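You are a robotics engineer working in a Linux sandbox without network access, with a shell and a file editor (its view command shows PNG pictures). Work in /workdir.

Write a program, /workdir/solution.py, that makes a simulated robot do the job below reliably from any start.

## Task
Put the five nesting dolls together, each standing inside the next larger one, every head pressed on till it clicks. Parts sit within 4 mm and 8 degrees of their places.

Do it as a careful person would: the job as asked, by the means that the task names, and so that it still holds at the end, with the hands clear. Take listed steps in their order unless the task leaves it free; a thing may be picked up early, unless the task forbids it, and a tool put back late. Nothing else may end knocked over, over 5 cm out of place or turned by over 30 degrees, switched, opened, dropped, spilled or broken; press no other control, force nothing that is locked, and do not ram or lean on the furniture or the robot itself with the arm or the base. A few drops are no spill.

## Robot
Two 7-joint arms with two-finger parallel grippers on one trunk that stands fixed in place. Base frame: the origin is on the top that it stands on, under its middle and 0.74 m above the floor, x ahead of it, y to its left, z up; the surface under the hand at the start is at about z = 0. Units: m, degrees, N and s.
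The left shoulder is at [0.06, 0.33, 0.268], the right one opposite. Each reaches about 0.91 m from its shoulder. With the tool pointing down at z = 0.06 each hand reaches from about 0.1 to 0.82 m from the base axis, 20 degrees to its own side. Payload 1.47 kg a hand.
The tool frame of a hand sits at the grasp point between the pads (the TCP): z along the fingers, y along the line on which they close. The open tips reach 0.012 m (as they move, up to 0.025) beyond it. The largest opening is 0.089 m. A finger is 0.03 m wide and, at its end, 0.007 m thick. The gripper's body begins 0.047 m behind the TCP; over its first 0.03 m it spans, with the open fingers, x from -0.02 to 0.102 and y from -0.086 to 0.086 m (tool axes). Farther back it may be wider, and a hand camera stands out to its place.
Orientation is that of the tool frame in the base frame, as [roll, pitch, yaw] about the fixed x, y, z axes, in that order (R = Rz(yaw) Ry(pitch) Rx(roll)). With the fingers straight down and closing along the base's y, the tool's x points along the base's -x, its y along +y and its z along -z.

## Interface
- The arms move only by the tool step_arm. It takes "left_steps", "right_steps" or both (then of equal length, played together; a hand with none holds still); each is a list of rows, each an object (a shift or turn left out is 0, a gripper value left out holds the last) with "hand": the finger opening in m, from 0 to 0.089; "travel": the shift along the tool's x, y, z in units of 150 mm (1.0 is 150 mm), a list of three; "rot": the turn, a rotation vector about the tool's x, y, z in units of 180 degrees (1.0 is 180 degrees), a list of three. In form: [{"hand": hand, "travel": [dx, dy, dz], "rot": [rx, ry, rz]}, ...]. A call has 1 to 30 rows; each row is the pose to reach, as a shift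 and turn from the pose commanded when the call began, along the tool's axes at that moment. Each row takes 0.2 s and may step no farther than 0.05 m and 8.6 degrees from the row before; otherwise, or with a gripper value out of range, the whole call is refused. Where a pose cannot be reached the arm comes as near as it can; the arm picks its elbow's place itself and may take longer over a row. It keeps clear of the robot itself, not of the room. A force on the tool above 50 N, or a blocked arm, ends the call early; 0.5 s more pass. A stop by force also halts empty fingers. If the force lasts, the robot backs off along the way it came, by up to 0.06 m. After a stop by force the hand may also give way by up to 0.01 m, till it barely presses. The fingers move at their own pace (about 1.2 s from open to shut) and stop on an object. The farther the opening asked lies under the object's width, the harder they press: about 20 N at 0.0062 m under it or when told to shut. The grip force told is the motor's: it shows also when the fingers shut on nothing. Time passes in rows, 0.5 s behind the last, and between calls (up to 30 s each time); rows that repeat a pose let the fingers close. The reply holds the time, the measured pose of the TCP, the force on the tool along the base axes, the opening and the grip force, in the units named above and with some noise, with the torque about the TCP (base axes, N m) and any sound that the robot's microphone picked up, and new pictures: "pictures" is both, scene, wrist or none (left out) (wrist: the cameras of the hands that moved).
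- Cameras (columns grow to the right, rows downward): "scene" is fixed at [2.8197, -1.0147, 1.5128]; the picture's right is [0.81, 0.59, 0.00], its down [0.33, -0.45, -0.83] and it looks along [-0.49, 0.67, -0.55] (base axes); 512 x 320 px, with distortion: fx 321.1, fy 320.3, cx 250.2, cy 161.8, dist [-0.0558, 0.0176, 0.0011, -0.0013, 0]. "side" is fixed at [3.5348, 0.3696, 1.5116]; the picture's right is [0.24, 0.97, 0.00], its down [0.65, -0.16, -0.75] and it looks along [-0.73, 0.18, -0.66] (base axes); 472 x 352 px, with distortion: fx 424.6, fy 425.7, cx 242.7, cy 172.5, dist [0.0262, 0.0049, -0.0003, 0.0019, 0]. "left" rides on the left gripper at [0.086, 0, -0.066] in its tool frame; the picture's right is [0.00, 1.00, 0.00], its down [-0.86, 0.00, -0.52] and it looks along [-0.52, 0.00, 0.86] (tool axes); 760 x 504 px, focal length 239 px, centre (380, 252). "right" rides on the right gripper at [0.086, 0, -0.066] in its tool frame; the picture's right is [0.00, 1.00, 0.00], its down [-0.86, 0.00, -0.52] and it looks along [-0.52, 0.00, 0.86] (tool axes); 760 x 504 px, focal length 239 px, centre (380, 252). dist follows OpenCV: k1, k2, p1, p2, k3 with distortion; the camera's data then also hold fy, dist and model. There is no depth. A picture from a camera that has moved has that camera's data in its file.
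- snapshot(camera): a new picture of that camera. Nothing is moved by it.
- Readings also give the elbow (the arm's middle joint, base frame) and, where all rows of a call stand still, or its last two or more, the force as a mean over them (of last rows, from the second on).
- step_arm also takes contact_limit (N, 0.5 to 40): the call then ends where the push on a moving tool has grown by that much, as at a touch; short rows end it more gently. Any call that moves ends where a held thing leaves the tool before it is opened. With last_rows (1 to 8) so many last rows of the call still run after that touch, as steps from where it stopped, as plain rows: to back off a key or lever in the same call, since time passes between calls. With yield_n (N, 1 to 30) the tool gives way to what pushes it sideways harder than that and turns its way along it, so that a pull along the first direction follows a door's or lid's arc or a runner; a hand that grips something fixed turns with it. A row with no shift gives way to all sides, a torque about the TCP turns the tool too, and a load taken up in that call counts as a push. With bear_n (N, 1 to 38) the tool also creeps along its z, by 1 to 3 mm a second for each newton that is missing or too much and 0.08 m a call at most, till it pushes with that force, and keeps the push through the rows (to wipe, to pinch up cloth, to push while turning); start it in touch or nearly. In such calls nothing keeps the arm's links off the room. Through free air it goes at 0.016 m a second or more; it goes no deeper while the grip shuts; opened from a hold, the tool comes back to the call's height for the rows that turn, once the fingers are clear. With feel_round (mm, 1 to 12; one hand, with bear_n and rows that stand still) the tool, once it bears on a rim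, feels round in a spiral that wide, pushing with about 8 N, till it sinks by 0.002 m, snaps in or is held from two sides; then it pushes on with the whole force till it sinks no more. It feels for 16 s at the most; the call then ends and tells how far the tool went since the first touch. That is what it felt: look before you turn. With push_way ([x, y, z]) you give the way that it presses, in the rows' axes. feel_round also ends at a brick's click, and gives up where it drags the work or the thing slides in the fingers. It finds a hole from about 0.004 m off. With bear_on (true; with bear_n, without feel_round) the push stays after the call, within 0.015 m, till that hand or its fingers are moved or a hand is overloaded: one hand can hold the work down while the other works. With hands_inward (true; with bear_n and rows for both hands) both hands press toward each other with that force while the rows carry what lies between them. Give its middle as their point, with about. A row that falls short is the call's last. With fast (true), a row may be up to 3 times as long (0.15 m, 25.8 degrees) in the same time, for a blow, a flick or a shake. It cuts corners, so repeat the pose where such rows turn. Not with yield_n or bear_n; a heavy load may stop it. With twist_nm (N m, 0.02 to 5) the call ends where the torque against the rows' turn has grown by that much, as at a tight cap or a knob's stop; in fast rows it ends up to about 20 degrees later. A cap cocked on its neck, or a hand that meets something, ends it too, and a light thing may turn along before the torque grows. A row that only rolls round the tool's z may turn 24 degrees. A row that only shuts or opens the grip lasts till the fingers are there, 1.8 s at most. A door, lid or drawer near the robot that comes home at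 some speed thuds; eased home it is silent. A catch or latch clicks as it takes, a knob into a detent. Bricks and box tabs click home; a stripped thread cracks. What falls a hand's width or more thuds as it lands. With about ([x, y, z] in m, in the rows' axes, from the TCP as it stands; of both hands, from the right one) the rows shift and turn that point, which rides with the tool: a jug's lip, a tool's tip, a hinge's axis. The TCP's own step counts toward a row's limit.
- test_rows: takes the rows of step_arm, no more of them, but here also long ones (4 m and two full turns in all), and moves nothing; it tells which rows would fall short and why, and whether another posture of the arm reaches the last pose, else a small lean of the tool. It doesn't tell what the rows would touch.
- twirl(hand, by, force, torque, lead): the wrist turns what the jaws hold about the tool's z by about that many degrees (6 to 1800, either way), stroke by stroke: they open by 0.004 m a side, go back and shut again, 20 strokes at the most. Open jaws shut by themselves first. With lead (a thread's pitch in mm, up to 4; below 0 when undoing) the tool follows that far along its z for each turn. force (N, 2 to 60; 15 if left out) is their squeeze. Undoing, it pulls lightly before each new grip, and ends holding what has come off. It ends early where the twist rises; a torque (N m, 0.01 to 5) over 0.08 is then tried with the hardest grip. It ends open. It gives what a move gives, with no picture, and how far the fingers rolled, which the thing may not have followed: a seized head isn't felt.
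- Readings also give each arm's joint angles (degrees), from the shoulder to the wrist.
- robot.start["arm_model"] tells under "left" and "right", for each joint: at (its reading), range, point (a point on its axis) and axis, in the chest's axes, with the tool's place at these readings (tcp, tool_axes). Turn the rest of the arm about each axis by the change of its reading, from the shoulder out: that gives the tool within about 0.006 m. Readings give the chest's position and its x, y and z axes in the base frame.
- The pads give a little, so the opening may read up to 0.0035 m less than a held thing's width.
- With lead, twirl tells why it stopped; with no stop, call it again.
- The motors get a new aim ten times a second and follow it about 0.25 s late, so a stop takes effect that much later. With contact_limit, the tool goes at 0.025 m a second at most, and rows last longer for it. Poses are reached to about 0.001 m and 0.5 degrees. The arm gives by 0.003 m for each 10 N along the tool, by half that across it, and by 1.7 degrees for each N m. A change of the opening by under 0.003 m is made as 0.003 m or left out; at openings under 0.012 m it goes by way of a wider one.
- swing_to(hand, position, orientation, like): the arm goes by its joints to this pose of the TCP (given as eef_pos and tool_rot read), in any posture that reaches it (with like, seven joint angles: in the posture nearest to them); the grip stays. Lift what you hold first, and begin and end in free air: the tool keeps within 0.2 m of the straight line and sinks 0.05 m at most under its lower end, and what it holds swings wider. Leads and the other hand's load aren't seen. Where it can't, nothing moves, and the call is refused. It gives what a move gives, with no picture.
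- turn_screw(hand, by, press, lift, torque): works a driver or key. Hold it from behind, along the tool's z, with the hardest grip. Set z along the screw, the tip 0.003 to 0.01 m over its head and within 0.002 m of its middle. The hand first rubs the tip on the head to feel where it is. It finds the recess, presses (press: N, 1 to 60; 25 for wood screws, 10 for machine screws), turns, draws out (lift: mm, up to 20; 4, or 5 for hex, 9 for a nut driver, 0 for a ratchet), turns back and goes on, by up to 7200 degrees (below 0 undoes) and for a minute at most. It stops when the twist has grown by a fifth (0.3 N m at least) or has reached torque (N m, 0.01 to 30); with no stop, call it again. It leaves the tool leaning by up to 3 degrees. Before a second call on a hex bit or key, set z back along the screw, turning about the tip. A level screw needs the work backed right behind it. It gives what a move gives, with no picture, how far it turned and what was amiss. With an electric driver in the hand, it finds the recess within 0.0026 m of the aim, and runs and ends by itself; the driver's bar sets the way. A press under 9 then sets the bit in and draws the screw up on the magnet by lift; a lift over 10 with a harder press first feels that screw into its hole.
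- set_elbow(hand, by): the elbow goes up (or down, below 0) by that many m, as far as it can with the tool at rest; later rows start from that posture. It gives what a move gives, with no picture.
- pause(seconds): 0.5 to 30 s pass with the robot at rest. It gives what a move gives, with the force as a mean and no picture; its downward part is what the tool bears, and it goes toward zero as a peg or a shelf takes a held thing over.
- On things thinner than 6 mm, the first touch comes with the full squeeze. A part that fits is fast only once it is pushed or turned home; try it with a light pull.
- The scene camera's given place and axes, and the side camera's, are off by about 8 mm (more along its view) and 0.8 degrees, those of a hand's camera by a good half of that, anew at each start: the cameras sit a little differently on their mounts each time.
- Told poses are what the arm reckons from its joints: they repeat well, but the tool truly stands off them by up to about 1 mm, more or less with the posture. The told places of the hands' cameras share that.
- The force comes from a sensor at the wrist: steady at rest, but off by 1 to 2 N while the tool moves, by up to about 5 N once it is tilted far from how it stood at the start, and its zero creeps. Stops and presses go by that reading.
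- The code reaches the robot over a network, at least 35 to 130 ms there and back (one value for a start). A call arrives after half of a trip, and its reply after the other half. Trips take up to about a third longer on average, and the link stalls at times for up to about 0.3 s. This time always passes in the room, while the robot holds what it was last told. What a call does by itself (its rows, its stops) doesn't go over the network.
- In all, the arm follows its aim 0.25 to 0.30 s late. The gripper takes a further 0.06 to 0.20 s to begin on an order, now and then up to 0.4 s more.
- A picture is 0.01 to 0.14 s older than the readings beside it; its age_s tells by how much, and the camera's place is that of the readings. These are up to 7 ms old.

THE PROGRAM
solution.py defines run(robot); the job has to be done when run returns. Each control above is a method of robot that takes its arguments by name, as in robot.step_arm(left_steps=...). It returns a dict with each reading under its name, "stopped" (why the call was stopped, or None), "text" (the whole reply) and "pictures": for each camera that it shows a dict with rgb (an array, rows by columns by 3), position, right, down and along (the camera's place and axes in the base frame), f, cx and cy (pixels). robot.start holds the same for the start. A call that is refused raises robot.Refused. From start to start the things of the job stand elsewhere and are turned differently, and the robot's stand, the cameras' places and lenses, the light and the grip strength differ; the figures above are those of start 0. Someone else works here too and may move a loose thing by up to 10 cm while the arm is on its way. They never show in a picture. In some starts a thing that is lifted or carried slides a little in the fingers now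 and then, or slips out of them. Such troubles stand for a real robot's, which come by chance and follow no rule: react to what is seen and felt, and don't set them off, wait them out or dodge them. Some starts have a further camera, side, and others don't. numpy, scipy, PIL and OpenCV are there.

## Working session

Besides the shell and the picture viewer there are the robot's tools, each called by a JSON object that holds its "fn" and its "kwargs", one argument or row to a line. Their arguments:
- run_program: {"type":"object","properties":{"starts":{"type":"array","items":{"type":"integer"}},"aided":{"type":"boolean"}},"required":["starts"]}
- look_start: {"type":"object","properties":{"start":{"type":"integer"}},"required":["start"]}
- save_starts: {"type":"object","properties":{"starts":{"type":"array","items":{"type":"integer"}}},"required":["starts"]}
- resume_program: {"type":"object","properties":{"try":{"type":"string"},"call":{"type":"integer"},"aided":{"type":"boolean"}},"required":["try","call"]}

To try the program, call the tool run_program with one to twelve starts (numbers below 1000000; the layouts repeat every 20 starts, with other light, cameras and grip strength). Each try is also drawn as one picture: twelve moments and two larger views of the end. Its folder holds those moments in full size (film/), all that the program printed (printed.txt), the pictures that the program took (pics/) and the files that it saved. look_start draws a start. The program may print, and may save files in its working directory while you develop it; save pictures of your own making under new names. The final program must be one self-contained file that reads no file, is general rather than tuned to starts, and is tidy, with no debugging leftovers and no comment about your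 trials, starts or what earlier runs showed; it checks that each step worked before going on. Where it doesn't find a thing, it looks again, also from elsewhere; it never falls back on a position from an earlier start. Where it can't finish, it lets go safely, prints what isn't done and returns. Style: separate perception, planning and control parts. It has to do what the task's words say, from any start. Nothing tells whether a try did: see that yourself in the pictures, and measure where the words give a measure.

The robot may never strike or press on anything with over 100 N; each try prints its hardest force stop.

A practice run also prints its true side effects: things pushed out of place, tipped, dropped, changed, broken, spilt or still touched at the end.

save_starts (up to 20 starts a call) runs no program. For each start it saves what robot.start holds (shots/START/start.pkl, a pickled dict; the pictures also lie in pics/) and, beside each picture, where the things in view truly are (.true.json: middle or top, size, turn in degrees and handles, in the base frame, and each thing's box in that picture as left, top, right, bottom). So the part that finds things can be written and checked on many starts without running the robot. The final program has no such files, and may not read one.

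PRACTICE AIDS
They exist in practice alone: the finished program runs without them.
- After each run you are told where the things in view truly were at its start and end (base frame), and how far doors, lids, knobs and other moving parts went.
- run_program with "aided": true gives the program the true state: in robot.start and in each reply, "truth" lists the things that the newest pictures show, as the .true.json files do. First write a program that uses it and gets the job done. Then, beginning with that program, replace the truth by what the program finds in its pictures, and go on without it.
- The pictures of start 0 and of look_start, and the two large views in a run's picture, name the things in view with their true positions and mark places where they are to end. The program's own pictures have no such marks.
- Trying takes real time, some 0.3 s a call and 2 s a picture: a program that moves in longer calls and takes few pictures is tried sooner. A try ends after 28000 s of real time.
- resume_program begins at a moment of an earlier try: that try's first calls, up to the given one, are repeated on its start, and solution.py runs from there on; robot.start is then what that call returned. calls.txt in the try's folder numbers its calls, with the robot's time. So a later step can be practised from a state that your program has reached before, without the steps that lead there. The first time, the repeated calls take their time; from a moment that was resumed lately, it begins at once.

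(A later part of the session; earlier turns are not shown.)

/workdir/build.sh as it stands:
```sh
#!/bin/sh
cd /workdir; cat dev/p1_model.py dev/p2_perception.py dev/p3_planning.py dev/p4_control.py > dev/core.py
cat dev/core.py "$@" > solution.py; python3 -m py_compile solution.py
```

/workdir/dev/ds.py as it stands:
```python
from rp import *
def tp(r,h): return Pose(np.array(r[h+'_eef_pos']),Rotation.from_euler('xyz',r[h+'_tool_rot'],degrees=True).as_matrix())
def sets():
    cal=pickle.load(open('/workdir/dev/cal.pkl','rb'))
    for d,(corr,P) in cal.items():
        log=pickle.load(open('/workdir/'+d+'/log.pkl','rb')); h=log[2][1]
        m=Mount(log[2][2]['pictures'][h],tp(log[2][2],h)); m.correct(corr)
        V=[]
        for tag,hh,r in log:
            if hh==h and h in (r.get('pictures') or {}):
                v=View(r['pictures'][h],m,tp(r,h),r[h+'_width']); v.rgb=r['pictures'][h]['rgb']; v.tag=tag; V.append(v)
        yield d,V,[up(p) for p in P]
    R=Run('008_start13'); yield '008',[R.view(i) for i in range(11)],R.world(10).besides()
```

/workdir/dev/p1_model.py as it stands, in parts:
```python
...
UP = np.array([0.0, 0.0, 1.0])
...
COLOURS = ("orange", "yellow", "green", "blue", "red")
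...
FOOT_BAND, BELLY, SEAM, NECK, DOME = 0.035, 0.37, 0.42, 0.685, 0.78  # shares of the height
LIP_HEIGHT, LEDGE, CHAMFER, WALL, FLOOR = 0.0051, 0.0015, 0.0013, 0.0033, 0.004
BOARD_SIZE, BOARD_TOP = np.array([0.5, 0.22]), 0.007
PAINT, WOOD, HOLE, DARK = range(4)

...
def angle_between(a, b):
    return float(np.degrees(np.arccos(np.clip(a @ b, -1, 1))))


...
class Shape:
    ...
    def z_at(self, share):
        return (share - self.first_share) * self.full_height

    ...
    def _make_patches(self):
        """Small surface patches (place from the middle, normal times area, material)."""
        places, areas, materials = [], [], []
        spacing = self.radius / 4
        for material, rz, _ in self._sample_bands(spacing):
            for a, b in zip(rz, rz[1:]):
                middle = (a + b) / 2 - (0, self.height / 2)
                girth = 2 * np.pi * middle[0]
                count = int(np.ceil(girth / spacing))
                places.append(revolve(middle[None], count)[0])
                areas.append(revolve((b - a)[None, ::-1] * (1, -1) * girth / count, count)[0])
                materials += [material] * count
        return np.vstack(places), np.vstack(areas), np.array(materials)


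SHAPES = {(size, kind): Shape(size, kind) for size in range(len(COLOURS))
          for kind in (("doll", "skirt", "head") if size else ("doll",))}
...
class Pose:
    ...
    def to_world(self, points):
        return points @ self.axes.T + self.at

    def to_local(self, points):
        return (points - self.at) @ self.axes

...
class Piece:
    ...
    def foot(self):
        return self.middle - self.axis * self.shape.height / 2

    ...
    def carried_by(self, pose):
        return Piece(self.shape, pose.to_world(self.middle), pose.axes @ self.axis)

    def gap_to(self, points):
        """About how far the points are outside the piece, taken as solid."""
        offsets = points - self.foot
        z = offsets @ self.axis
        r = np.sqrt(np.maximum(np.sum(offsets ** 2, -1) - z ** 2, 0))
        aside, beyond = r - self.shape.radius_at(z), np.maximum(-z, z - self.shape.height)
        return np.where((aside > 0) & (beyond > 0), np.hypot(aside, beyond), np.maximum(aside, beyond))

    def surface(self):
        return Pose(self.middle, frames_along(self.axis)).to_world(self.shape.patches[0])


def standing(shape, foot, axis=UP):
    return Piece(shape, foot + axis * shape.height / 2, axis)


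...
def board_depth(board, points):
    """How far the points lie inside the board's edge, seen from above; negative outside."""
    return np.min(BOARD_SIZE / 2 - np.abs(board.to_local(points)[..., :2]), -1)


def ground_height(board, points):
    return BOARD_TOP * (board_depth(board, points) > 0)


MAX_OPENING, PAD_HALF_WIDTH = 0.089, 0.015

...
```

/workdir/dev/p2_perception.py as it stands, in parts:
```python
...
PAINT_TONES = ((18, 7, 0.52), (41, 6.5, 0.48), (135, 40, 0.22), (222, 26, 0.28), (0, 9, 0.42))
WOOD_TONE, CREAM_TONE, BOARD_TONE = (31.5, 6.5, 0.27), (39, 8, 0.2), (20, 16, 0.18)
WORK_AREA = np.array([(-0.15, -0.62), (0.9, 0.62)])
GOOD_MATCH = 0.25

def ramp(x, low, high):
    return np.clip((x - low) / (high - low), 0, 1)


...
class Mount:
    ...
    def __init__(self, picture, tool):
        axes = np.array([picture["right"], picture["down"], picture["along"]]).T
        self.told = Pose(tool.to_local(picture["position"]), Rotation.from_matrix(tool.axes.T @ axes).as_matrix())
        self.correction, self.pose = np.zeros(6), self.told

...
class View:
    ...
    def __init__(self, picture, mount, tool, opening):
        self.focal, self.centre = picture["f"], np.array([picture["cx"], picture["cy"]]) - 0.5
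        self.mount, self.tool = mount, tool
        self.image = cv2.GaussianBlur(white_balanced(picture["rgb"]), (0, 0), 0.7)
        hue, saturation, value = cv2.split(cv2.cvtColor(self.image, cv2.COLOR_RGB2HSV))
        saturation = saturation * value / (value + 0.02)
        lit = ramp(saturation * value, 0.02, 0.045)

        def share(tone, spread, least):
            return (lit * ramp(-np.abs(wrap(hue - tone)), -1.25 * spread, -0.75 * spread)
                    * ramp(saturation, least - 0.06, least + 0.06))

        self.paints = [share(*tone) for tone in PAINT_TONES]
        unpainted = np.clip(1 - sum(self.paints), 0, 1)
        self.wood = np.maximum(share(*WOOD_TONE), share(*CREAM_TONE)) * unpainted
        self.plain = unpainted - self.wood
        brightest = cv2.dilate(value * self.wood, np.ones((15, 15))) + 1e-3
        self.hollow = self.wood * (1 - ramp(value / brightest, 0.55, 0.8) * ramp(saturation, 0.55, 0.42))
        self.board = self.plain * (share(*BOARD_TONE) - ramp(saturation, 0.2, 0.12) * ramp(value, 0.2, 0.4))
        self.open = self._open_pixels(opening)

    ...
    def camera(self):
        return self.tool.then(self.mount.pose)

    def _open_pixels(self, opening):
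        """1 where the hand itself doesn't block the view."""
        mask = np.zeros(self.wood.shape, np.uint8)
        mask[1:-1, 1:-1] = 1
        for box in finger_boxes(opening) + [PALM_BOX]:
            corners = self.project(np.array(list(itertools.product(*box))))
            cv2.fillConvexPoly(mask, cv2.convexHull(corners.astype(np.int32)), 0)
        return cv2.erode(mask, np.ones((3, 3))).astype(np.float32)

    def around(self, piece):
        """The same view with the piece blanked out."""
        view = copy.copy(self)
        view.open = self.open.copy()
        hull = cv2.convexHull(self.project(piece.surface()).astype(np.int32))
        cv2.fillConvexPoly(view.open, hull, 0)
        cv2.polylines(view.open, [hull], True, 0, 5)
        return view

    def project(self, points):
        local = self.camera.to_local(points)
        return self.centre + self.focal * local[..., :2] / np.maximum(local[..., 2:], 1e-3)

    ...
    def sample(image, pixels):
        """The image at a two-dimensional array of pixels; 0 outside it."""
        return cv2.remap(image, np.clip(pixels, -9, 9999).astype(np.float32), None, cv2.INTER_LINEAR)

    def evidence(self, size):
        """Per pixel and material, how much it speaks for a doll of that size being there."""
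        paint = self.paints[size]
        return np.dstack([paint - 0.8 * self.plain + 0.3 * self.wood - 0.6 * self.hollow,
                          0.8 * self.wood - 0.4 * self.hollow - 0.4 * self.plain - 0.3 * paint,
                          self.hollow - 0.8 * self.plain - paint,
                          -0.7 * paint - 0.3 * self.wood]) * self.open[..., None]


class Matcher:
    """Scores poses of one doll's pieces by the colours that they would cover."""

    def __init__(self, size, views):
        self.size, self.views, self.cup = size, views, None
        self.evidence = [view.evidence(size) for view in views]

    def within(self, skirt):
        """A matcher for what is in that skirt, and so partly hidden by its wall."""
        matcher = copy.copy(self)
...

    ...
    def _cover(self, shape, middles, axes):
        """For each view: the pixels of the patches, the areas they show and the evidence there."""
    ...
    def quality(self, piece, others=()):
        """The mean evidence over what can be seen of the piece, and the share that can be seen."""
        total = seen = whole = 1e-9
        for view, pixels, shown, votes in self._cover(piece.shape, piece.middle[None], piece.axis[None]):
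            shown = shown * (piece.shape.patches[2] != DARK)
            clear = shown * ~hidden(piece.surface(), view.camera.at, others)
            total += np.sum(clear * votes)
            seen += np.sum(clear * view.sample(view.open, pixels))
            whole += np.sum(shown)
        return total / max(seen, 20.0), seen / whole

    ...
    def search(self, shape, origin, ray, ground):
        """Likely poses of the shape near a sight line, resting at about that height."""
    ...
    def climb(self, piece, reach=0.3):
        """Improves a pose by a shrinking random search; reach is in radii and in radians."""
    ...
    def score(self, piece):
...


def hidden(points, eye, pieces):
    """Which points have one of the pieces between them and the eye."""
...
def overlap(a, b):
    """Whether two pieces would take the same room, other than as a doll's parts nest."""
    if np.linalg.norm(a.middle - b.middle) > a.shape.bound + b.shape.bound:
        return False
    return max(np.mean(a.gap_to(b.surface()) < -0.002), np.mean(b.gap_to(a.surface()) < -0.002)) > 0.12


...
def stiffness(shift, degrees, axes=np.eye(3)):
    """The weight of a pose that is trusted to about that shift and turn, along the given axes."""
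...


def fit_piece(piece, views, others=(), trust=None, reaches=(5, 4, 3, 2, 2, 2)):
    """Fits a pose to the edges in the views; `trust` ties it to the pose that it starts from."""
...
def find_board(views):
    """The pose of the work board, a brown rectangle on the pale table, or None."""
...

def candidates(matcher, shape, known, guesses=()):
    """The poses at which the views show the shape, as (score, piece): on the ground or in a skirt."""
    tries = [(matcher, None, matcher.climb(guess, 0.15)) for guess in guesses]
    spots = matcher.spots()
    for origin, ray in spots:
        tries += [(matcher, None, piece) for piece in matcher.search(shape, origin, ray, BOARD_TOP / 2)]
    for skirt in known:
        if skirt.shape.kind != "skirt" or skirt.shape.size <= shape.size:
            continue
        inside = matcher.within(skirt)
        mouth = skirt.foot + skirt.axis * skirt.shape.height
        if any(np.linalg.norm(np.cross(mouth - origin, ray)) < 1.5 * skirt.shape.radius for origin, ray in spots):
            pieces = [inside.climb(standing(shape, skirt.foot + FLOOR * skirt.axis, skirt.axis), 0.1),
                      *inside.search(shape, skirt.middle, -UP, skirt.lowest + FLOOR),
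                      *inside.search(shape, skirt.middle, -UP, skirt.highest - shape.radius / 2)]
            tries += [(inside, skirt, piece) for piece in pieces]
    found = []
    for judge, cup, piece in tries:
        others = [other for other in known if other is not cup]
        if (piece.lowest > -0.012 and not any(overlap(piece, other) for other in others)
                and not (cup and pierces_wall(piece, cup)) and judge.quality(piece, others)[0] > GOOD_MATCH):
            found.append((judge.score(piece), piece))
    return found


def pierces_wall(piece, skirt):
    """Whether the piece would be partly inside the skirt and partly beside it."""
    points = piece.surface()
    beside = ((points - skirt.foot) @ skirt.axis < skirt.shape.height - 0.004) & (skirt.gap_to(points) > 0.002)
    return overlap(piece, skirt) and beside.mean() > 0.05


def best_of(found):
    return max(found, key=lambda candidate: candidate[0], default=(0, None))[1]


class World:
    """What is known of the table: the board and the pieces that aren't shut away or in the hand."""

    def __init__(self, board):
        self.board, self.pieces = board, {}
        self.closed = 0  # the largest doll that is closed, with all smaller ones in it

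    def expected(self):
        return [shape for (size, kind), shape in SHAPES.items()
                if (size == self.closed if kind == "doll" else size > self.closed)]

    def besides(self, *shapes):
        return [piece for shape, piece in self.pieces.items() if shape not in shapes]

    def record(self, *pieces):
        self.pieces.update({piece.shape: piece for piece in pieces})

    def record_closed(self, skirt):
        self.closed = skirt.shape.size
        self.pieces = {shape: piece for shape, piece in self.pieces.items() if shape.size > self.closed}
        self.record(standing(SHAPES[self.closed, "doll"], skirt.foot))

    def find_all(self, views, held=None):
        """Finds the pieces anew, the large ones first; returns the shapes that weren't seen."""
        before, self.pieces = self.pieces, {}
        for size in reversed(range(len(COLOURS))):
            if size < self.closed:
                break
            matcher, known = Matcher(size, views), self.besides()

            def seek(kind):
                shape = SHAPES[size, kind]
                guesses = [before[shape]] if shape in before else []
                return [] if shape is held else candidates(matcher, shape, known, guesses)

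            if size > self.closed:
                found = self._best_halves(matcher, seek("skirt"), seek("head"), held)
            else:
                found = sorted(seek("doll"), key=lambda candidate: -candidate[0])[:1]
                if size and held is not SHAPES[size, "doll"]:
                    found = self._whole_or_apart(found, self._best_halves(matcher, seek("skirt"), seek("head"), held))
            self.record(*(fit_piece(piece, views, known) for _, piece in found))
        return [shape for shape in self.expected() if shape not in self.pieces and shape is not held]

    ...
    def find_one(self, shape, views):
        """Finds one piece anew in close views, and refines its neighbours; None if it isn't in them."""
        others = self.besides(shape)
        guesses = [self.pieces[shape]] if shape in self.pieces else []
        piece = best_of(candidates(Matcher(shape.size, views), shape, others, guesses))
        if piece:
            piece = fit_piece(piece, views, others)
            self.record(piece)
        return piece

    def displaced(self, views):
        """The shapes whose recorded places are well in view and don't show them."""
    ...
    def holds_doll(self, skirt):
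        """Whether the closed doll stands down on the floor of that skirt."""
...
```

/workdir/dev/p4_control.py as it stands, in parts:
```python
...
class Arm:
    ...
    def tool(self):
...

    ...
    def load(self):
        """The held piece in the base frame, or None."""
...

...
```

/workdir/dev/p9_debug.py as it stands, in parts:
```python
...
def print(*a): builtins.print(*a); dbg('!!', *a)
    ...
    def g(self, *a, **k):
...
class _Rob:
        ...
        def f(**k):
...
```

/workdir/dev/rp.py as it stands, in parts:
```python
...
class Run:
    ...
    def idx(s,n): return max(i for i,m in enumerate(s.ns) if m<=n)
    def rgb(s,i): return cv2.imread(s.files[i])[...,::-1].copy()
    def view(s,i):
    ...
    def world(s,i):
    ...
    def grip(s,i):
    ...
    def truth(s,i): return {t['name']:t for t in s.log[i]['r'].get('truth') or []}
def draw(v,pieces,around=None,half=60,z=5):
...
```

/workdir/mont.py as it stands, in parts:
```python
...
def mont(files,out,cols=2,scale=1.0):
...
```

View /workdir/v/a.png

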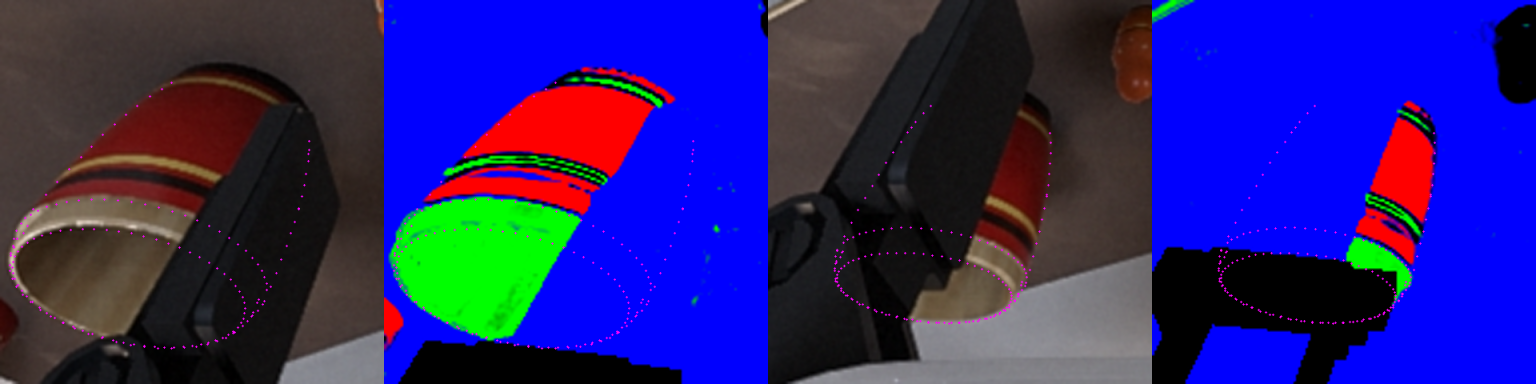

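```bash
cd /workdir && cat > /tmp/ed.py <<'EOF'
def ed(path,*pairs):
    path='/workdir/dev/'+path; s=open(path).read()
    for a,b in zip(pairs[::2],pairs[1::2]):
        assert s.count(a)==1,(s.count(a),a)
        s=s.replace(a,b)
    open(path,'w').write(s)
def between(path,a,b,new):
    path='/workdir/dev/'+path; s=open(path).read()
    assert s.count(a)==1,(s.count(a),a)
    i=s.index(a); j=s.index(b,i+1) if b else len(s)
    open(path,'w').write(s[:i]+new+s[j:])
EOF
cp /tmp/ed.py dev/ed.py; cat > /tmp/e.py <<'EOF'
from ed import *
ed('p1_model.py',
'PAINT, WOOD, HOLE, DARK = range(4)','PAINT, WOOD, HOLE, DARK, STRIPED = range(5)',
'LIP_HEIGHT, LEDGE,','STRIPES = ((FOOT_BAND, 0.11), (0.31, 0.38))\nLIP_HEIGHT, LEDGE,',
'''                materials += [material] * count
''','''                striped = any(self.z_at(low) < (a + b)[1] / 2 < self.z_at(high) for low, high in STRIPES)
                materials += [STRIPED if striped else material] * count
''',
'''def ground_height(board, points):
    return BOARD_TOP * (board_depth(board, points) > 0)


''','')
ed('p2_perception.py',
'''        unpainted = np.clip(1 - sum(self.paints), 0, 1)
''','''        vivid = ramp(saturation - 0.08 / (value + 0.01), 0.39, 0.47)
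        self.paints[1] = np.maximum(self.paints[1], share(*SHADED_YELLOW_TONE) * vivid)
        unpainted = np.clip(1 - sum(self.paints), 0, 1)
''',
'''        self.plain = unpainted - self.wood
''','''        self.plain = (unpainted - self.wood) * ramp(value, 0.08, 0.16)
''',
'''WOOD_TONE, CREAM_TONE, BOARD_TONE = (31.5, 6.5, 0.27), (39, 8, 0.2), (20, 16, 0.18)
''','''WOOD_TONE, CREAM_TONE, BOARD_TONE = (31.5, 6.5, 0.27), (39, 8, 0.2), (20, 16, 0.18)
SHADED_YELLOW_TONE = (34, 6.5, 0.5)  # the hue of wood, but more vivid for its brightness
''',
'corners = self.project(np.array(list(itertools.product(*box))))','corners = self.project(self.tool.to_world(np.array(list(itertools.product(*box)))))',
'''                          -0.7 * paint - 0.3 * self.wood]) * self.open[..., None]''','''                          -0.7 * paint - 0.3 * self.wood,
                          0.3 * (self.wood + self.paints[1]) - 0.1 * self.plain]) * self.open[..., None]''',
'shown = shown * (piece.shape.patches[2] != DARK)','shown = shown * (piece.shape.patches[2] < DARK)',
'''    """Whether two pieces would take the same room, other than as a doll's parts nest."""''','''    """Whether two pieces, taken as solid, would take the same room."""''',
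)
between('p2_perception.py','def candidates(','def best_of','''def pierces_wall(piece, skirt):
    """Whether the piece would be partly inside the skirt and partly beside it."""
    points = piece.surface()
    beside = ((points - skirt.foot) @ skirt.axis < skirt.shape.height - 0.004) & (skirt.gap_to(points) > 0.002)
    return overlap(piece, skirt) and beside.mean() > 0.05


def fits_into(shape, other):
    return other.kind == "skirt" and other.size > shape.size


def clash(a, b):
    """Whether two pieces can't both be where they are said to be."""
    if fits_into(b.shape, a.shape):
        a, b = b, a
    return pierces_wall(a, b) if fits_into(a.shape, b.shape) else overlap(a, b)


def cup_of(piece, others):
    """The skirt that the piece is in, or None."""
    return next((other for other in others if fits_into(piece.shape, other.shape) and overlap(piece, other)), None)


def is_borne(piece, others):
    """Whether the piece rests on the ground or on another one."""
    return piece.lowest > -0.012 and (piece.lowest < BOARD_TOP + 0.015
                                      or any(other.gap_to(piece.surface()).min() < 0.003 for other in others))


def candidates(matcher, shape, known, guesses=()):
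    """The poses at which the views show the shape, as (score, piece): on the ground or in a skirt."""
    pieces = [matcher.climb(guess, 0.15) for guess in guesses]
    spots = matcher.spots()
    for origin, ray in spots:
        pieces += matcher.search(shape, origin, ray, BOARD_TOP / 2)
    tries = [(matcher, piece, 1.0) for piece in pieces if not cup_of(piece, known)]
    for skirt in known:
        mouth = skirt.foot + skirt.axis * skirt.shape.height
        if fits_into(shape, skirt.shape) and any(
                np.linalg.norm(np.cross(mouth - origin, ray)) < 1.5 * skirt.shape.radius for origin, ray in spots):
            inside = matcher.within(skirt)
            upright = standing(shape, skirt.foot + FLOOR * skirt.axis, skirt.axis)
            tries.append((inside, inside.climb(upright, 0.06), 1.3))
            for ground in (skirt.lowest + FLOOR, skirt.highest - shape.radius / 2):
                tries += [(inside, piece, 1.0) for piece in inside.search(shape, skirt.middle, -UP, ground)]
    found = []
    for judge, piece, likelihood in tries:
        if (is_borne(piece, known) and not any(clash(piece, other) for other in known)
                and judge.quality(piece, [other for other in known if other is not judge.cup])[0] > GOOD_MATCH):
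            found.append((likelihood * judge.score(piece), piece))
    return found


''')
ed('p2_perception.py',
'self.record(*(fit_piece(piece, views, known) for _, piece in found))','self.record(*(self.refined(piece, views, known) for _, piece in found))',
'''            piece = fit_piece(piece, views, others)
            self.record(piece)
        return piece
''','''            piece = self.refined(piece, views, others)
            self.record(piece)
        return piece

    def refined(self, piece, views, others):
        """The piece fitted to its edges; where it stands on flat ground, exactly upright on it."""
        if cup_of(piece, others):
            return fit_piece(piece, views, others, stiffness(0.0005, 2))
        piece = fit_piece(piece, views, others)
        depth = board_depth(self.board, piece.foot)
        ground = BOARD_TOP * (depth > 0)
        if piece.tilt > 12 or -piece.shape.radius - 0.003 < depth < 0.006 or abs(piece.foot[2] - ground) > 0.004:
            return piece
        upright = standing(piece.shape, np.r_[piece.middle[:2], ground])
        return fit_piece(upright, views, others, stiffness((0.01, 0.01, 0.0001), 0.02), (3, 2, 2))
''')
EOF
./py /tmp/e.py && ./build.sh dev/p9_debug.py && cat > /tmp/a.py <<'EOF'
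from ds import *
import time
def err(p,T):
    t=T['orange baby doll' if p.shape.size==0 else f'{COLOURS[p.shape.size]} doll {p.shape.kind}']; return f'{p.shape.name} {(p.middle-t["centre"])*1e3} t{p.tilt:.0f}/{t["tilt"]}'
R=Run('008_start13')
T=R.truth(R.idx(87)); T.update(R.truth(R.idx(78)))
for ns,sh in (((95,98),(0,'doll')),((87,90),(1,'skirt'))):
    V=[R.view(R.idx(n)) for n in ns]; w=R.world(R.idx(ns[0])); print(err(w.find_one(SHAPES[sh],V),T),w.displaced(V))
T.update(R.truth(R.idx(132)))
for ns in ((120,123),(141,144),(157,160)):
    V=[R.view(R.idx(n)) for n in ns]; w=R.world(R.idx(120))
    for sh in ((1,'skirt'),(0,'doll')):
        t0=time.time();p=w.find_one(SHAPES[sh],V); print(ns,err(p,T),w.displaced(V),w.holds_doll(w.pieces[SHAPES[1,'skirt']]),Matcher(sh[0],V).quality(p,w.besides(p.shape)),time.time()-t0)
for ns in ((132,135,138),(148,151,154)):
    V=[R.view(R.idx(n)) for n in ns]; w=R.world(R.idx(120)); w.pieces={}
    print(w.find_all(V),[err(p,T) for p in w.besides()],w.holds_doll(w.pieces[SHAPES[1,'skirt']]))
EOF
./py /tmp/a.py
```

```text
orange doll [-1.1 -1.  -0. ] t0/0 []
yellow skirt [-0.7 -0.2 -0.4] t0/0 []
(120, 123) yellow skirt [-0.9 -0.6 -0.4] t0/0 [] True (np.float64(0.46774879630603416), np.float64(0.7897247566592934)) 0.7871274948120117
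(120, 123) orange doll [-0.5 -2.2  0.2] t3/0 [] True (np.float64(0.9374995458830567), np.float64(0.6025730420948295)) 1.2459039688110352
(141, 144) yellow skirt [-0.5 -0.2 -0.4] t0/0 [] True (np.float64(0.45856955249602477), np.float64(0.7880997565118817)) 0.7507505416870117
(141, 144) orange doll [ 0.2 -1.6 -0.1] t6/0 [] True (np.float64(0.9162465800050248), np.float64(0.5793715816533465)) 1.1648566722869873
(157, 160) yellow skirt [-0.8 -0.1 -0.4] t0/0 [] True (np.float64(0.45496989518758174), np.float64(0.7683291830748846)) 0.6607227325439453
(157, 160) orange doll [-0.5 -1.5  0. ] t5/0 [] True (np.float64(0.9183314537857968), np.float64(0.578915370113943)) 1.2971012592315674
[] ['red skirt [-0.4 -0.5 -0.6] t0/0', 'red head [-1.  -0.  -0.3] t0/0', 'blue skirt [-0.  -0.1  0.2] t0/0', 'blue head [-0.1 -0.   0.1] t0/0', 'green skirt [ 0.7 -1.3 -0.4] t16/16', 'green head [-0.6  0.1  0. ] t0/0', 'yellow skirt [-175.   150.7   44.9] t27/0', 'yellow head [ 0.8 -1.1 -0. ] t0/0', 'orange doll [ 1.5 -4.2 -2.2] t13/0'] False
[] ['red skirt [-0.5 -0.4 -0.6] t0/0', 'red head [-1.1  0.  -0.4] t0/0', 'blue skirt [-0.1  0.1  0.1] t0/0', 'blue head [ 0.2 -0.2  0.1] t0/0', 'green skirt [-0.1 -0.8 -0.9] t16/16', 'green head [-0.5 -0.  -0. ] t0/0', 'yellow skirt [-175.9  150.7   44. ] t28/0', 'yellow head [ 0.6 -1.1 -0.1] t0/0', 'orange doll [ 2.  -4.3 -3.7] t27/0'] False
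```

```bash
cd /workdir && cat > /tmp/e.py <<'EOF'
from ed import *
between('p2_perception.py','    def around(self, piece):','    def project(','''    def beside(self, pieces):
        """1 where none of the pieces is in the picture."""
        mask = np.ones_like(self.open)
        for piece in pieces:
            if self.camera.to_local(piece.middle)[2] > piece.shape.bound / 2:
                hull = cv2.convexHull(self.project(piece.surface()).astype(np.int32))
                cv2.fillConvexPoly(mask, hull, 0)
                cv2.polylines(mask, [hull], True, 0, 4)
        return mask

    def around(self, piece):
        """The same view with the piece blanked out."""
        view = copy.copy(self)
        view.open = self.open * self.beside([piece])
        return view

''')
between('p2_perception.py','    def evidence(self, size):','class Matcher','''    def evidence(self, size, known):
        """Per pixel and material, how much it speaks for a doll of that size being there.

        The bare wood of the known pieces speaks for no other.
        """
        paint, plain, unclaimed = self.paints[size], self.plain, self.beside(known)
        wood, hollow = self.wood * unclaimed, self.hollow * unclaimed
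        return np.dstack([paint - 0.8 * plain + 0.3 * wood - 0.6 * self.hollow,
                          0.8 * wood - 0.4 * self.hollow - 0.4 * plain - 0.3 * paint,
                          hollow - 0.8 * plain - paint,
                          -0.7 * paint - 0.3 * self.wood,
                          0.3 * (wood + self.paints[1] * unclaimed) - 0.1 * plain]) * self.open[..., None]


''')
ed('p2_perception.py',
'''    def __init__(self, size, views):''','''    def __init__(self, size, views, known=()):''',
'view.evidence(size) for','view.evidence(size, known) for',
'''            matcher, known = Matcher(size, views), self.besides()
''','''            known = self.besides()
            matcher = Matcher(size, views, known)
''',
'candidates(Matcher(shape.size, views), shape','candidates(Matcher(shape.size, views, others), shape')
EOF
./py /tmp/e.py && ./build.sh dev/p9_debug.py && ./py /tmp/a.py | tail -4 | cut -c1-600; cat > dev/t4.py <<'EOF'
from ds import *
import time
for d,V,P in sets():
    w=World(find_board(V[:3])); t0=time.time(); miss=w.find_all(V[:3]); t1=time.time()
    print(d,[s.name for s in miss],'%.1fs'%(t1-t0),[(f(w.pieces[p.shape]),f(p)) for p in P if p.shape in w.pieces and (np.linalg.norm(w.pieces[p.shape].middle-p.middle)>0.003 or angle_between(w.pieces[p.shape].axis,p.axis)>6)])
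    q=[(round(Matcher(p.shape.size,[v]).quality(p,w.besides(p.shape))[0],2),p.shape.name,i) for p in P for i,v in enumerate(V) if Matcher(p.shape.size,[v]).quality(p,w.besides(p.shape))[1]>0.4]
    print('   ',sorted(q)[:3])
EOF
./py dev/t4.py
```

```text
(157, 160) yellow skirt [-0.8 -0.1 -0.4] t0/0 [] True (np.float64(0.454457413027973), np.float64(0.7683255730300182)) 0.5336813926696777
(157, 160) orange doll [-0.5 -1.5  0.1] t5/0 [] True (np.float64(0.9221884201866619), np.float64(0.5933362861939557)) 1.073016881942749
[] ['red skirt [-0.4 -0.5 -0.6] t0/0', 'red head [-1.  -0.  -0.3] t0/0', 'blue skirt [-0.  -0.1  0.2] t0/0', 'blue head [-0.1 -0.   0.1] t0/0', 'green skirt [ 0.7 -1.3 -0.4] t16/16', 'green head [-0.6  0.1  0. ] t0/0', 'yellow skirt [-0.7 -0.3 -0.3] t0/0', 'yellow head [ 0.8 -1.1 -0. ] t0/0', 'orange doll [ 0.6 -1.9  0.4] t9/0'] True
[] ['red skirt [-0.5 -0.4 -0.6] t0/0', 'red head [-1.1  0.  -0.4] t0/0', 'blue skirt [-0.1  0.1  0.1] t0/0', 'blue head [ 0.2 -0.2  0.1] t0/0', 'green skirt [-0.1 -0.8 -0.9] t16/16', 'green head [-0.5 -0.  -0. ] t0/0', 'yellow skirt [-0.7 -0.3 -0.4] t0/0', 'yellow head [ 0.6 -1.1 -0.1] t0/0', 'orange doll [ 0.6 -2.   0. ] t11/0'] True
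runs/006_start0 [] 3.0s [('green head[ 544.1 -128.4   24.3] t20.1', 'green head[ 549.6 -128.7   26.9] t0.8'), ('orange doll[321.6  84.4  19.6] t12.0', 'orange doll[322.5  83.6  22. ] t2.9')]
    [(np.float64(0.54), 'green skirt', 1), (np.float64(0.54), 'green skirt', 3), (np.float64(0.57), 'green skirt', 0)]
runs/006_start14 [] 3.3s []
    [(np.float64(0.45), 'orange doll', 3), (np.float64(0.51), 'green head', 5), (np.float64(0.53), 'green head', 7)]
runs/006_start15 [] 3.9s []
    [(np.float64(0.46), 'red head', 3), (np.float64(0.5), 'red head', 1), (np.float64(0.52), 'green skirt', 8)]
runs/006_start19 [] 3.5s []
    [(np.float64(0.38), 'green skirt', 8), (np.float64(0.46), 'green skirt', 7), (np.float64(0.47), 'blue head', 5)]
runs/006_start7 [] 3.9s [('yellow head[441.7 -35.6  18.1] t15.6', 'yellow head[438.7 -32.7  23.6] t3.6')]
    [(np.float64(0.31), 'blue head', 8), (np.float64(0.35), 'blue head', 2), (np.float64(0.38), 'blue head', 7)]
runs/006_start9 [] 3.0s [('green head[ 202.  -167.9   24. ] t13.1', 'green head[ 207.9 -167.4   16.7] t111.6')]
    [(np.float64(0.05), 'green head', 5), (np.float64(0.25), 'green head', 9), (np.float64(0.27), 'green head', 4)]
008 [] 3.8s []
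    [(np.float64(0.43), 'red head', 0), (np.float64(0.46), 'green skirt', 3), (np.float64(0.46), 'red head', 6)]
```

```bash
cd /workdir && cat >> dev/p9_debug.py <<'EOF'
MAX_SETBACKS, MAX_STEPS = 7, 30
EOF
./build.sh dev/p9_debug.py
```

```text
(no output)
```

{"fn": "run_program", "kwargs": {
  "starts": [13],
  "aided": true
}}

```text
start 13: the program crashed; ended at 571 s after 375 calls; force stops 0; side effects: none; picture: runs/009_start13/film.png
truly, at the start (base frame, m): red doll skirt middle [0.403, -0.092, 0.036], turned 171.0 degrees; blue doll skirt middle [0.491, -0.301, 0.029], turned 135.0 degrees; green doll skirt middle [0.285, 0.15, 0.021], turned -10.0 degrees; yellow doll skirt middle [0.549, -0.161, 0.02], turned 23.0 degrees; orange baby doll middle [0.477, -0.143, 0.022], turned -136.0 degrees; yellow doll head middle [0.44, -0.207, 0.021], turned -128.0 degrees; green doll head middle [0.553, -0.252, 0.027], turned -29.0 degrees; blue doll head middle [0.373, 0.049, 0.034], turned -60.0 degrees; red doll head middle [0.249, 0.035, 0.043], turned 107.0 degrees; brown work board middle [0.392, -0.117, 0.004], turned 135.0 degrees
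truly, at the end (base frame, m): red doll skirt middle [0.403, -0.092, 0.036], turned 171.0 degrees; blue doll skirt middle [0.491, -0.301, 0.029], turned 135.0 degrees; green doll skirt middle [0.291, 0.097, 0.024], turned -15.0 degrees; yellow doll skirt middle [0.291, 0.096, 0.024], turned 69.0 degrees; orange baby doll middle [0.292, 0.095, 0.03], turned -103.0 degrees; yellow doll head middle [0.291, 0.096, 0.045], turned -81.0 degrees; green doll head middle [0.479, -0.19, 0.022], turned 133.0 degrees; blue doll head middle [0.373, 0.049, 0.034], turned -60.0 degrees; red doll head middle [0.249, 0.035, 0.043], turned 107.0 degrees; brown work board middle [0.392, -0.117, 0.004], turned 135.0 degrees
Looking again: the green head slipped out of the fingers.
Looking again: the green skirt doesn't stay where it was seen.
Looking again: the green skirt doesn't stay where it was seen.
Traceback (most recent call last):
  File "solution.py", line 1799, in run
    try: _run(_Rob(robot))
         ~~~~^^^^^^^^^^^^^
  File "solution.py", line 1725, in run
    done = job.run()
  File "solution.py", line 1327, in run
    if self.next_step():
       ~~~~~~~~~~~~~~^^
  File "solution.py", line 1374, in next_step
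    return self.relocate(part)
           ~~~~~~~~~~~~~^^^^^^
  File "solution.py", line 1759, in g
    r = f(self, *a, **k)
  File "solution.py", line 1633, in relocate
    if self.try_relocating(piece, piece.middle if near is None else near):
       ~~~~~~~~~~~~~~~~~~~^^^^^^^^^^^^^^^^^^^^^^^^^^^^^^^^^^^^^^^^^^^^^^^
  File "solution.py", line 1640, in try_relocating
    for grip, poses, placements in self.planner(piece.shape, *riders).relocations(piece, near):
                                   ~~~~~~~~~~~~~~~~~~~~~~~~~~~~~~~~~~~~~~~~~~~~~~^^^^^^^^^^^^^
  File "solution.py", line 1048, in relocations
    if abs(angle_between(grips[0].load.axis, -UP) - piece.tilt) < MAX_LEAN:
                         ~~~~~^^^
IndexError: list index out of range
```

```bash
cd /workdir; cat > lg <<'EOF'
#!/usr/bin/env python3
# compact log: lg run [from [to]]
import sys,re
a=int(sys.argv[2]) if len(sys.argv)>2 else 0; b=int(sys.argv[3]) if len(sys.argv)>3 else 1e9; n=0
for l in open(f'/workdir/runs/{sys.argv[1]}/log.txt'):
    m=re.match(r'#(\d+)',l)
    if m: n=int(m[1])
    if not a<=n<=b: continue
    if l.startswith('        '):
        m=re.search(r't([\d.]+) \(err\[(.*)\] T(\d+)',l)
        if m and max(abs(float(x)) for x in m[2].split())<2.5 and abs(float(m[1])-int(m[3]))<5: continue
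        if n<15: continue
    print(re.sub(r'\[ ','[',re.sub(r' +',' ',l.rstrip()))[:230])
EOF
chmod +x lg; ./lg 009_start13 | head -120
```

```text
#0 use right
#11 find_all -> missing []#0 board <[393.9 -115.7 7. ] h135 l0>
#29 survey []#4
#29 find_all -> missing []#0 board <[392.7 -115.7 7. ] h135 l0>
#29 use right
#29 inspect yellow skirt
#35 find_one -> yellow skirt[548.5 -161.4 19.6] t0.0 (err[-0.5 -0.4 -0.4] T0)
#37 inspect orange doll
#43 find_one -> orange doll[475.6 -143.8 22. ] t0.0 (err[-1.4 -0.8 -0. ] T0)
#44 pick orange doll[475.6 -143.8 22. ] t0.0 (err[-1.4 -0.8 -0. ] T0) grip(p0 foot[0. 0. 44.8]) <[475.6 -143.8 51.8] h30 l0>
#51 stand_in yellow skirt
#55 check_load -> grip(p5 foot[1. 0.2 45.3]) orange doll[548.8 -161.4 58.7] t5.1 (err[-0.2 -0.4 -0.3] T1)
#55 check_skirt -> yellow skirt[548.7 -161.6 19.6] t0.0 (err[-0.3 -0.6 -0.4] T0)
#58 check_load -> grip(p5 foot[1.2 0.2 45.3]) orange doll[549.7 -161.8 50.8] t0.5 (err[-0.3 -0.8 -0.2] T5)
#58 check_skirt -> yellow skirt[549. -161.4 19.6] t0.0 (err[-0. -0.4 -0.4] T0)
#60 check_load -> grip(p5 foot[1.2 0.1 45.3]) orange doll[549. -161.1 50.2] t0.3 (err[0. -0.1 0.2] T5)
#60 check_skirt -> yellow skirt[549. -161.6 19.6] t0.0 (err[0. -0.6 -0.4] T0)
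#62 release
#64 use right
#64 inspect yellow skirt
#70 find_one -> yellow skirt[548.3 -161.6 19.6] t0.0 (err[-0.7 -0.6 -0.4] T0)
#72 find_one -> orange doll[548.5 -163.4 26.2] t3.7 (err[-0.5 -1.4 0.2] T0)
#72 inspect yellow head
#78 find_one -> yellow head[439.5 -208.1 20.9] t0.0 (err[-0.5 -1.1 -0.1] T0)
#79 pick yellow head[439.5 -208.1 20.9] t0.0 (err[-0.5 -1.1 -0.1] T0) grip(p0 foot[0. 0. 37.7]) <[439.5 -208.1 44.7] h15 l0>
#86 press_on yellow skirt
#90 check_load -> grip(p0 foot[0.7 -0.1 37.9]) yellow head[549. -161.5 66.1] t0.2 (err[-0. -0.5 0.1] T0)
#90 check_skirt -> yellow skirt[548.9 -161.5 19.6] t0.0 (err[-0.1 -0.5 -0.4] T0)
#93 check_load -> grip(p0 foot[0.6 -0.1 37.9]) yellow head[549. -161.5 49.3] t0.2 (err[0. -0.5 0.3] T0)
#93 check_skirt -> yellow skirt[549. -161.5 19.6] t0.0 (err[-0. -0.5 -0.4] T0)
#94 t139.5 [0.549, -0.1619, 0.0649] F [0.8, -0.7, 1.8] w 0.02 24.0 stopped in row 17 (right hand): the force on the tool changed by as much as was asked; the ['heard: snap'] [64, 32, -49, 116, 33, 46, -18]
#94 release
#96 use right
#96 inspect green skirt
#102 find_one -> green skirt[285.3 149.1 20.9] t16.4 (err[0.3 -0.9 -0.1] T16)
#102 relocate green skirt
#102 use right
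#102 inspect green skirt
#108 find_one -> green skirt[285.1 149.3 20.2] t15.2 (err[0.1 -0.7 -0.8] T16)
#110 pick green skirt[285.1 149.3 20.2] t15.2 (err[0.1 -0.7 -0.8] T16) grip(p0 foot[0. 0. 41.5]) <[283.1 155.4 43.8] h63 l15>
#117 put_down []#20
#121 check_load -> grip(p6 foot[2.1 -3.4 42.6]) green skirt[294.9 106.7 34.6] t5.9 (err[2.9 7.7 10.6] T0)
#122 t172.6 [0.2928, 0.1034, 0.0607] F [-0.5, 0.0, 0.1] w 0.0356 23.7 stopped in row 2 (right hand): the force on the tool changed by as much as was asked; the [] [99, 23, -37, 123, 20, 39, -12]
#123 t173.8 [0.2928, 0.103, 0.0608] F [-0.4, 0.3, 1.2] w 0.0356 23.8 stopped in row 3 (right hand): the force on the tool changed by as much as was asked; the [] [99, 23, -38, 123, 19, 38, -11]
#123 release
#125 use right
#125 inspect green skirt
#131 find_one -> green skirt[292.2 97.4 24. ] t0.0 (err[0.2 -0.6 0. ] T0)
#133 inspect yellow doll
#139 find_one -> yellow doll[548.1 -162.1 31. ] t0.0 (err[-0.9 -1.1 0.1] T0)
#140 pick yellow doll[548.1 -162.1 31. ] t0.0 (err[-0.9 -1.1 0.1] T0) grip(p0 foot[0. 0. 57.9]) <[548.1 -162.1 64.9] h15 l0>
#147 stand_in green skirt
#152 check_load -> grip(p7 foot[-1.2 -0.7 58.8]) yellow doll[292.7 99.9 75.8] t6.8 (err[1.4 2.9 -1.2] T1)
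#152 check_skirt -> green skirt[292.1 97.6 24. ] t0.0 (err[0.1 -0.4 0. ] T0)
#155 check_load -> grip(p7 foot[-1.1 -0.7 58.8]) yellow doll[291.8 97.6 67.9] t0.3 (err[1.8 2.6 -1. ] T7)
#155 check_skirt -> green skirt[292. 97.7 24. ] t0.0 (err[0. -0.3 0. ] T0)
#157 release
#159 use right
#159 inspect green skirt
#165 find_one -> None
#165 survey
#174 find_all -> missing []#0 board <[392.6 -115.1 7. ] h135 l0>
 yellow doll[290. 96. 35.2] t6.1 (err[-0.7 -1.1 0.2] T0)
#180 find_one -> None
#180 survey
#189 find_all -> missing []#0 board <[392.4 -114.9 7. ] h135 l0>
#195 find_one -> green skirt[291.1 96.8 24. ] t0.0 (err[0.1 -0.2 0. ] T0)
#197 find_one -> yellow doll[291. 95.9 35.7] t1.8 (err[-0.2 -0.4 0.7] T0)
#197 inspect green head
#203 find_one -> green head[551.8 -251.8 27. ] t0.0 (err[-1.2 0.2 -0. ] T0)
#204 pick green head[551.8 -251.8 27. ] t0.0 (err[-1.2 0.2 -0. ] T0) grip(p0 foot[0. 0. 43.1]) <[551.8 -251.8 50.1] h15 l0>
#211 press_on green skirt
#216 check_load -> grip(p1 foot[0.4 -0.3 44.7]) green head[291.3 97.6 89.9] t0.6 (err[0.3 -0.4 -1.1] T0)
#216 check_skirt -> None
#216 inspect green skirt
#222 find_one -> None
#222 survey
#233 find_all -> missing []#0 board <[392. -114.7 7. ] h135 l0>
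#235 t347.3 [0.4537, -0.1964, 0.0621] F [0.1, -0.2, 0.4] w 0.0 14.8 stopped in row 15 (right hand): the held thing left the tool; the commanded pose is now th [] [132, -17, -114, 138, -26, 37, -4]
!! Looking again: the green head slipped out of the fingers.
#235 recover
#236 survey
#245 find_all -> missing []#0 board <[392.2 -114.6 7. ] h135 l0>
#245 use right
#245 inspect green skirt
#251 find_one -> None
#251 survey
#260 find_all -> missing []#0 board <[392.3 -114.6 7. ] h135 l0>
 yellow doll[290.6 96.4 34.9] t6.7 (err[-0.6 -0.8 -0.1] T0)
#266 find_one -> None
#266 survey
#275 find_all -> missing []#0 board <[392.2 -114.5 7. ] h135 l0>
 yellow doll[290.5 96.6 35. ] t6.2 (err[-0.3 -0.5 0. ] T0)
#281 find_one -> None
#281 survey
#290 find_all -> missing []#0 board <[392.1 -114.6 7. ] h135 l0>
!! Looking again: the green skirt doesn't stay where it was seen.
#290 recover
#291 survey
#300 find_all -> missing []#0 board <[392. -114.7 7. ] h135 l0>
#300 use right
#300 inspect green skirt
#306 find_one -> None
#306 survey
#315 find_all -> missing []#0 board <[391.9 -114.7 7. ] h135 l0>
 yellow doll[290. 95.9 35.1] t5.3 (err[-0.7 -1. 0.1] T0)
#321 find_one -> None
#321 survey
#330 find_all -> missing []#0 board <[392.1 -114.7 7. ] h135 l0>
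 yellow doll[290.9 96. 34.8] t5.1 (err[-0.7 -0.7 -0.2] T0)
#336 find_one -> None
#336 survey
#345 find_all -> missing []#0 board <[392.2 -114.6 7. ] h135 l0>
 yellow doll[290.1 96.5 34.9] t6.6 (err[-0.7 -0.6 -0.1] T0)
!! Looking again: the green skirt doesn't stay where it was seen.
#345 recover
#346 survey
#355 find_all -> missing []#0 board <[392.1 -114.7 7. ] h135 l0>
#355 use right
#355 inspect green skirt
```

```bash
cd /workdir && sed -n '112,126p' runs/009_start13/calls.txt | cut -c1-220; ./lg 009_start13 356 | head -20; cat > /tmp/a.py <<'EOF'
from rp import *
R=Run('009_start13')
ims=[]
for n in (115,121,152,155,162,165,216,219):
    i=R.idx(n); v=R.view(i); w=R.world(i); g=R.grip(i)
    ps=[p for p in w.besides() if p.shape.size<=2]+([g.load.carried_by(v.tool)] if g else [])
    print(R.ns[i],R.log[i]['r']['right_width'])
    ims.append(draw(v,ps,w.pieces[SHAPES[2,'skirt']].middle+(0,0,.01) if not g else ps[-1].foot,80,3))
mont(ims,'/workdir/v/a.png',4,0.85)
EOF
./py /tmp/a.py
```

```text
112 160.7 s step_arm
113 160.9 s test_rows
114 163.1 s step_arm
115 164.0 s step_arm
116 166.1 s step_arm
117 167.9 s step_arm
118 168.2 s test_rows
119 168.3 s test_rows
120 170.6 s step_arm
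121 171.4 s step_arm
122 172.6 s step_arm
123 173.8 s step_arm
124 175.4 s step_arm
125 176.7 s step_arm
126 176.9 s test_rows
#361 find_one -> green skirt[291. 96.8 24. ] t0.0 (err[-0. -0.2 0. ] T0)
#363 find_one -> yellow doll[291.3 96.5 35.4] t14.1 (err[-0.7 2.8 0.2] T0)
#363 inspect green head
#369 find_one -> green head[477.9 -190.6 22.3] t105.0 (err[-1.1 -0.6 0.3] T105)
#369 relocate green head
#369 use right
#369 inspect green head
#375 find_one -> green head[477.9 -190.7 22.2] t104.9 (err[-1.1 -0.7 0.2] T105)
Traceback (most recent call last):
 File "solution.py", line 1799, in run
 try: _run(_Rob(robot))
 ~~~~^^^^^^^^^^^^^
 File "solution.py", line 1725, in run
 done = job.run()
 File "solution.py", line 1327, in run
 if self.next_step():
 ~~~~~~~~~~~~~~^^
 File "solution.py", line 1374, in next_step
 return self.relocate(part)
 ~~~~~~~~~~~~~^^^^^^
115 0.0528
121 0.0356
152 0.02
155 0.02
162 0.034
165 0.034
216 0.0268
219 0.0268
```

View /workdir/v/a.png

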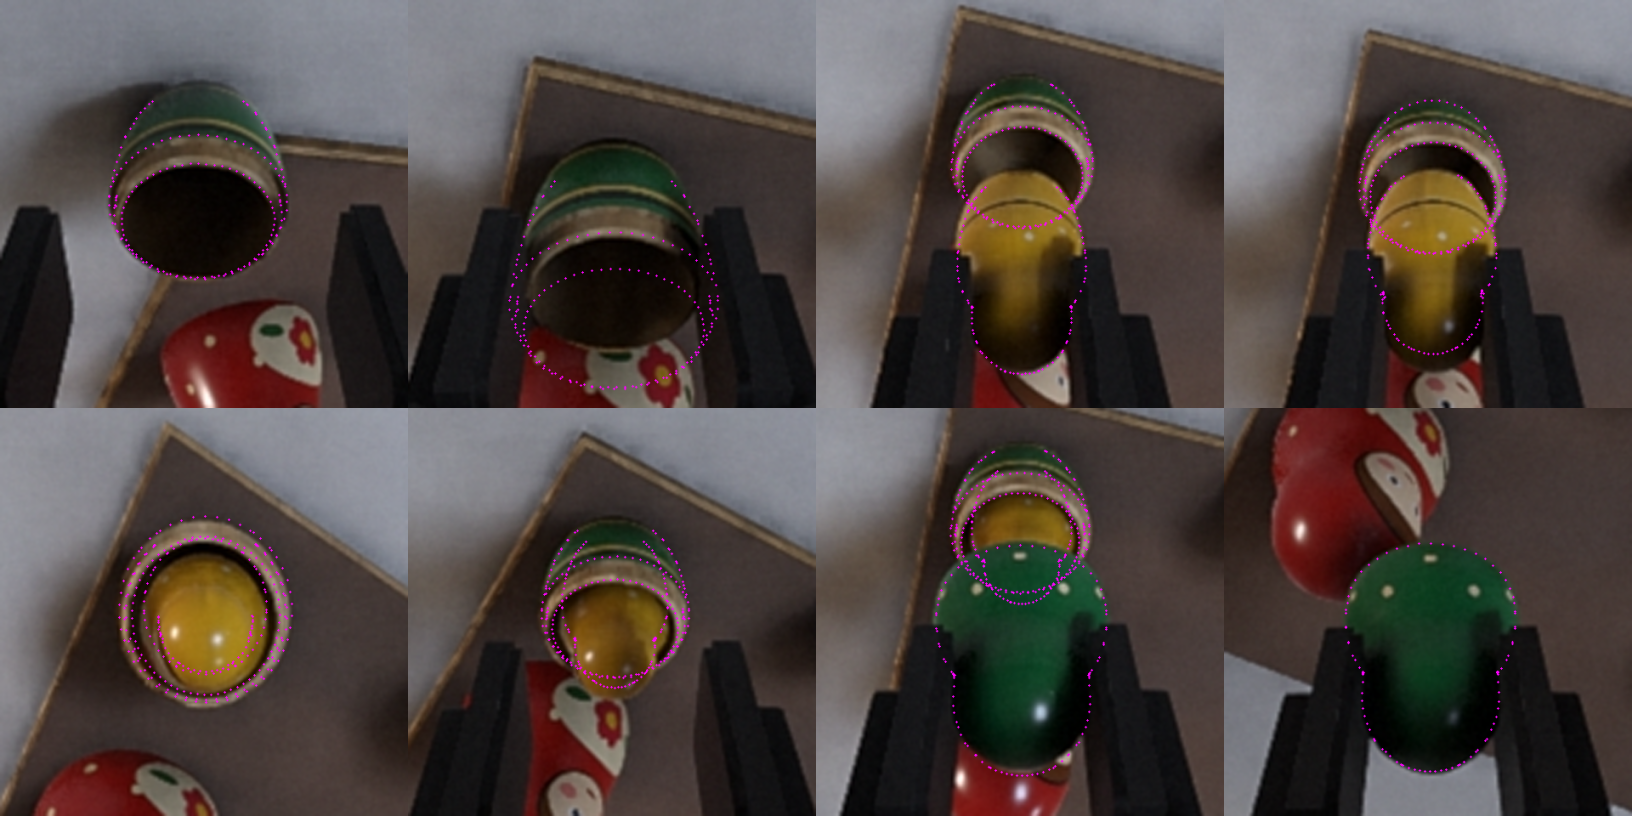

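```bash
cd /workdir && cat > /tmp/a.py <<'EOF'
from rp import *
R=Run('009_start13'); np.set_printoptions(precision=2)
ims=[]
for n in (115,152,162,165,216):
    i=R.idx(n); v=R.view(i); w=R.world(i); p=R.world(R.idx(216)).pieces[SHAPES[2,'skirt']] if n>120 else w.pieces[SHAPES[2,'skirt']]
    m=Matcher(2,[v]); (_,pix,shown,votes),=m._cover(p.shape,p.middle[None],p.axis[None])
    ww=(shown*~hidden(p.surface(),v.camera.at,w.besides(p.shape)))[0]; mat=p.shape.patches[2]
    hsv=v.sample(cv2.cvtColor(v.image,cv2.COLOR_RGB2HSV),pix)[0]
    print(n,[(k,int((ww*(mat==k)).sum()),round((ww*(mat==k)*votes[0]).sum()/((ww*(mat==k)).sum()+1e-9),2).item()) for k in range(5)],np.median(hsv[(mat==WOOD)&(ww>0.5*ww[mat==WOOD].max())],0))
    if n==162: cv2.imwrite('v/b.png',v.rgb[::2,::2,::-1])
    v.rgb=(np.dstack([v.hollow,v.paints[2]+0.6*v.wood,v.plain])*v.open[...,None]*255).clip(0,255).astype(np.uint8); ims.append(draw(v,[],p.middle+(0,0,.01),63,2))
mont(ims+['v/b.png'],'/workdir/v/a.png',3)
EOF
./py /tmp/a.py
```

```text
115 [(0, 746, 0.05), (1, 1090, 0.48), (2, 1955, 0.46), (3, 25, -0.0), (4, 287, -0.08)] [34.88  0.39  0.62]
152 [(0, 355, -0.06), (1, 715, 0.55), (2, 1418, 0.41), (3, 7, -0.14), (4, 132, -0.09)] [34.99  0.4   0.8 ]
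162 [(0, 5, -0.06), (1, 887, 0.69), (2, 1273, 0.31), (3, 0, 0.0), (4, 0, 0.0)] [34.93  0.35  0.84]
165 [(0, 498, 0.17), (1, 713, 0.52), (2, 645, 0.19), (3, 16, -0.12), (4, 190, -0.09)] [35.87  0.43  0.7 ]
216 [(0, 319, -0.15), (1, 633, 0.55), (2, 750, -0.2), (3, 5, -0.04), (4, 118, -0.09)] [34.68  0.39  0.81]
```

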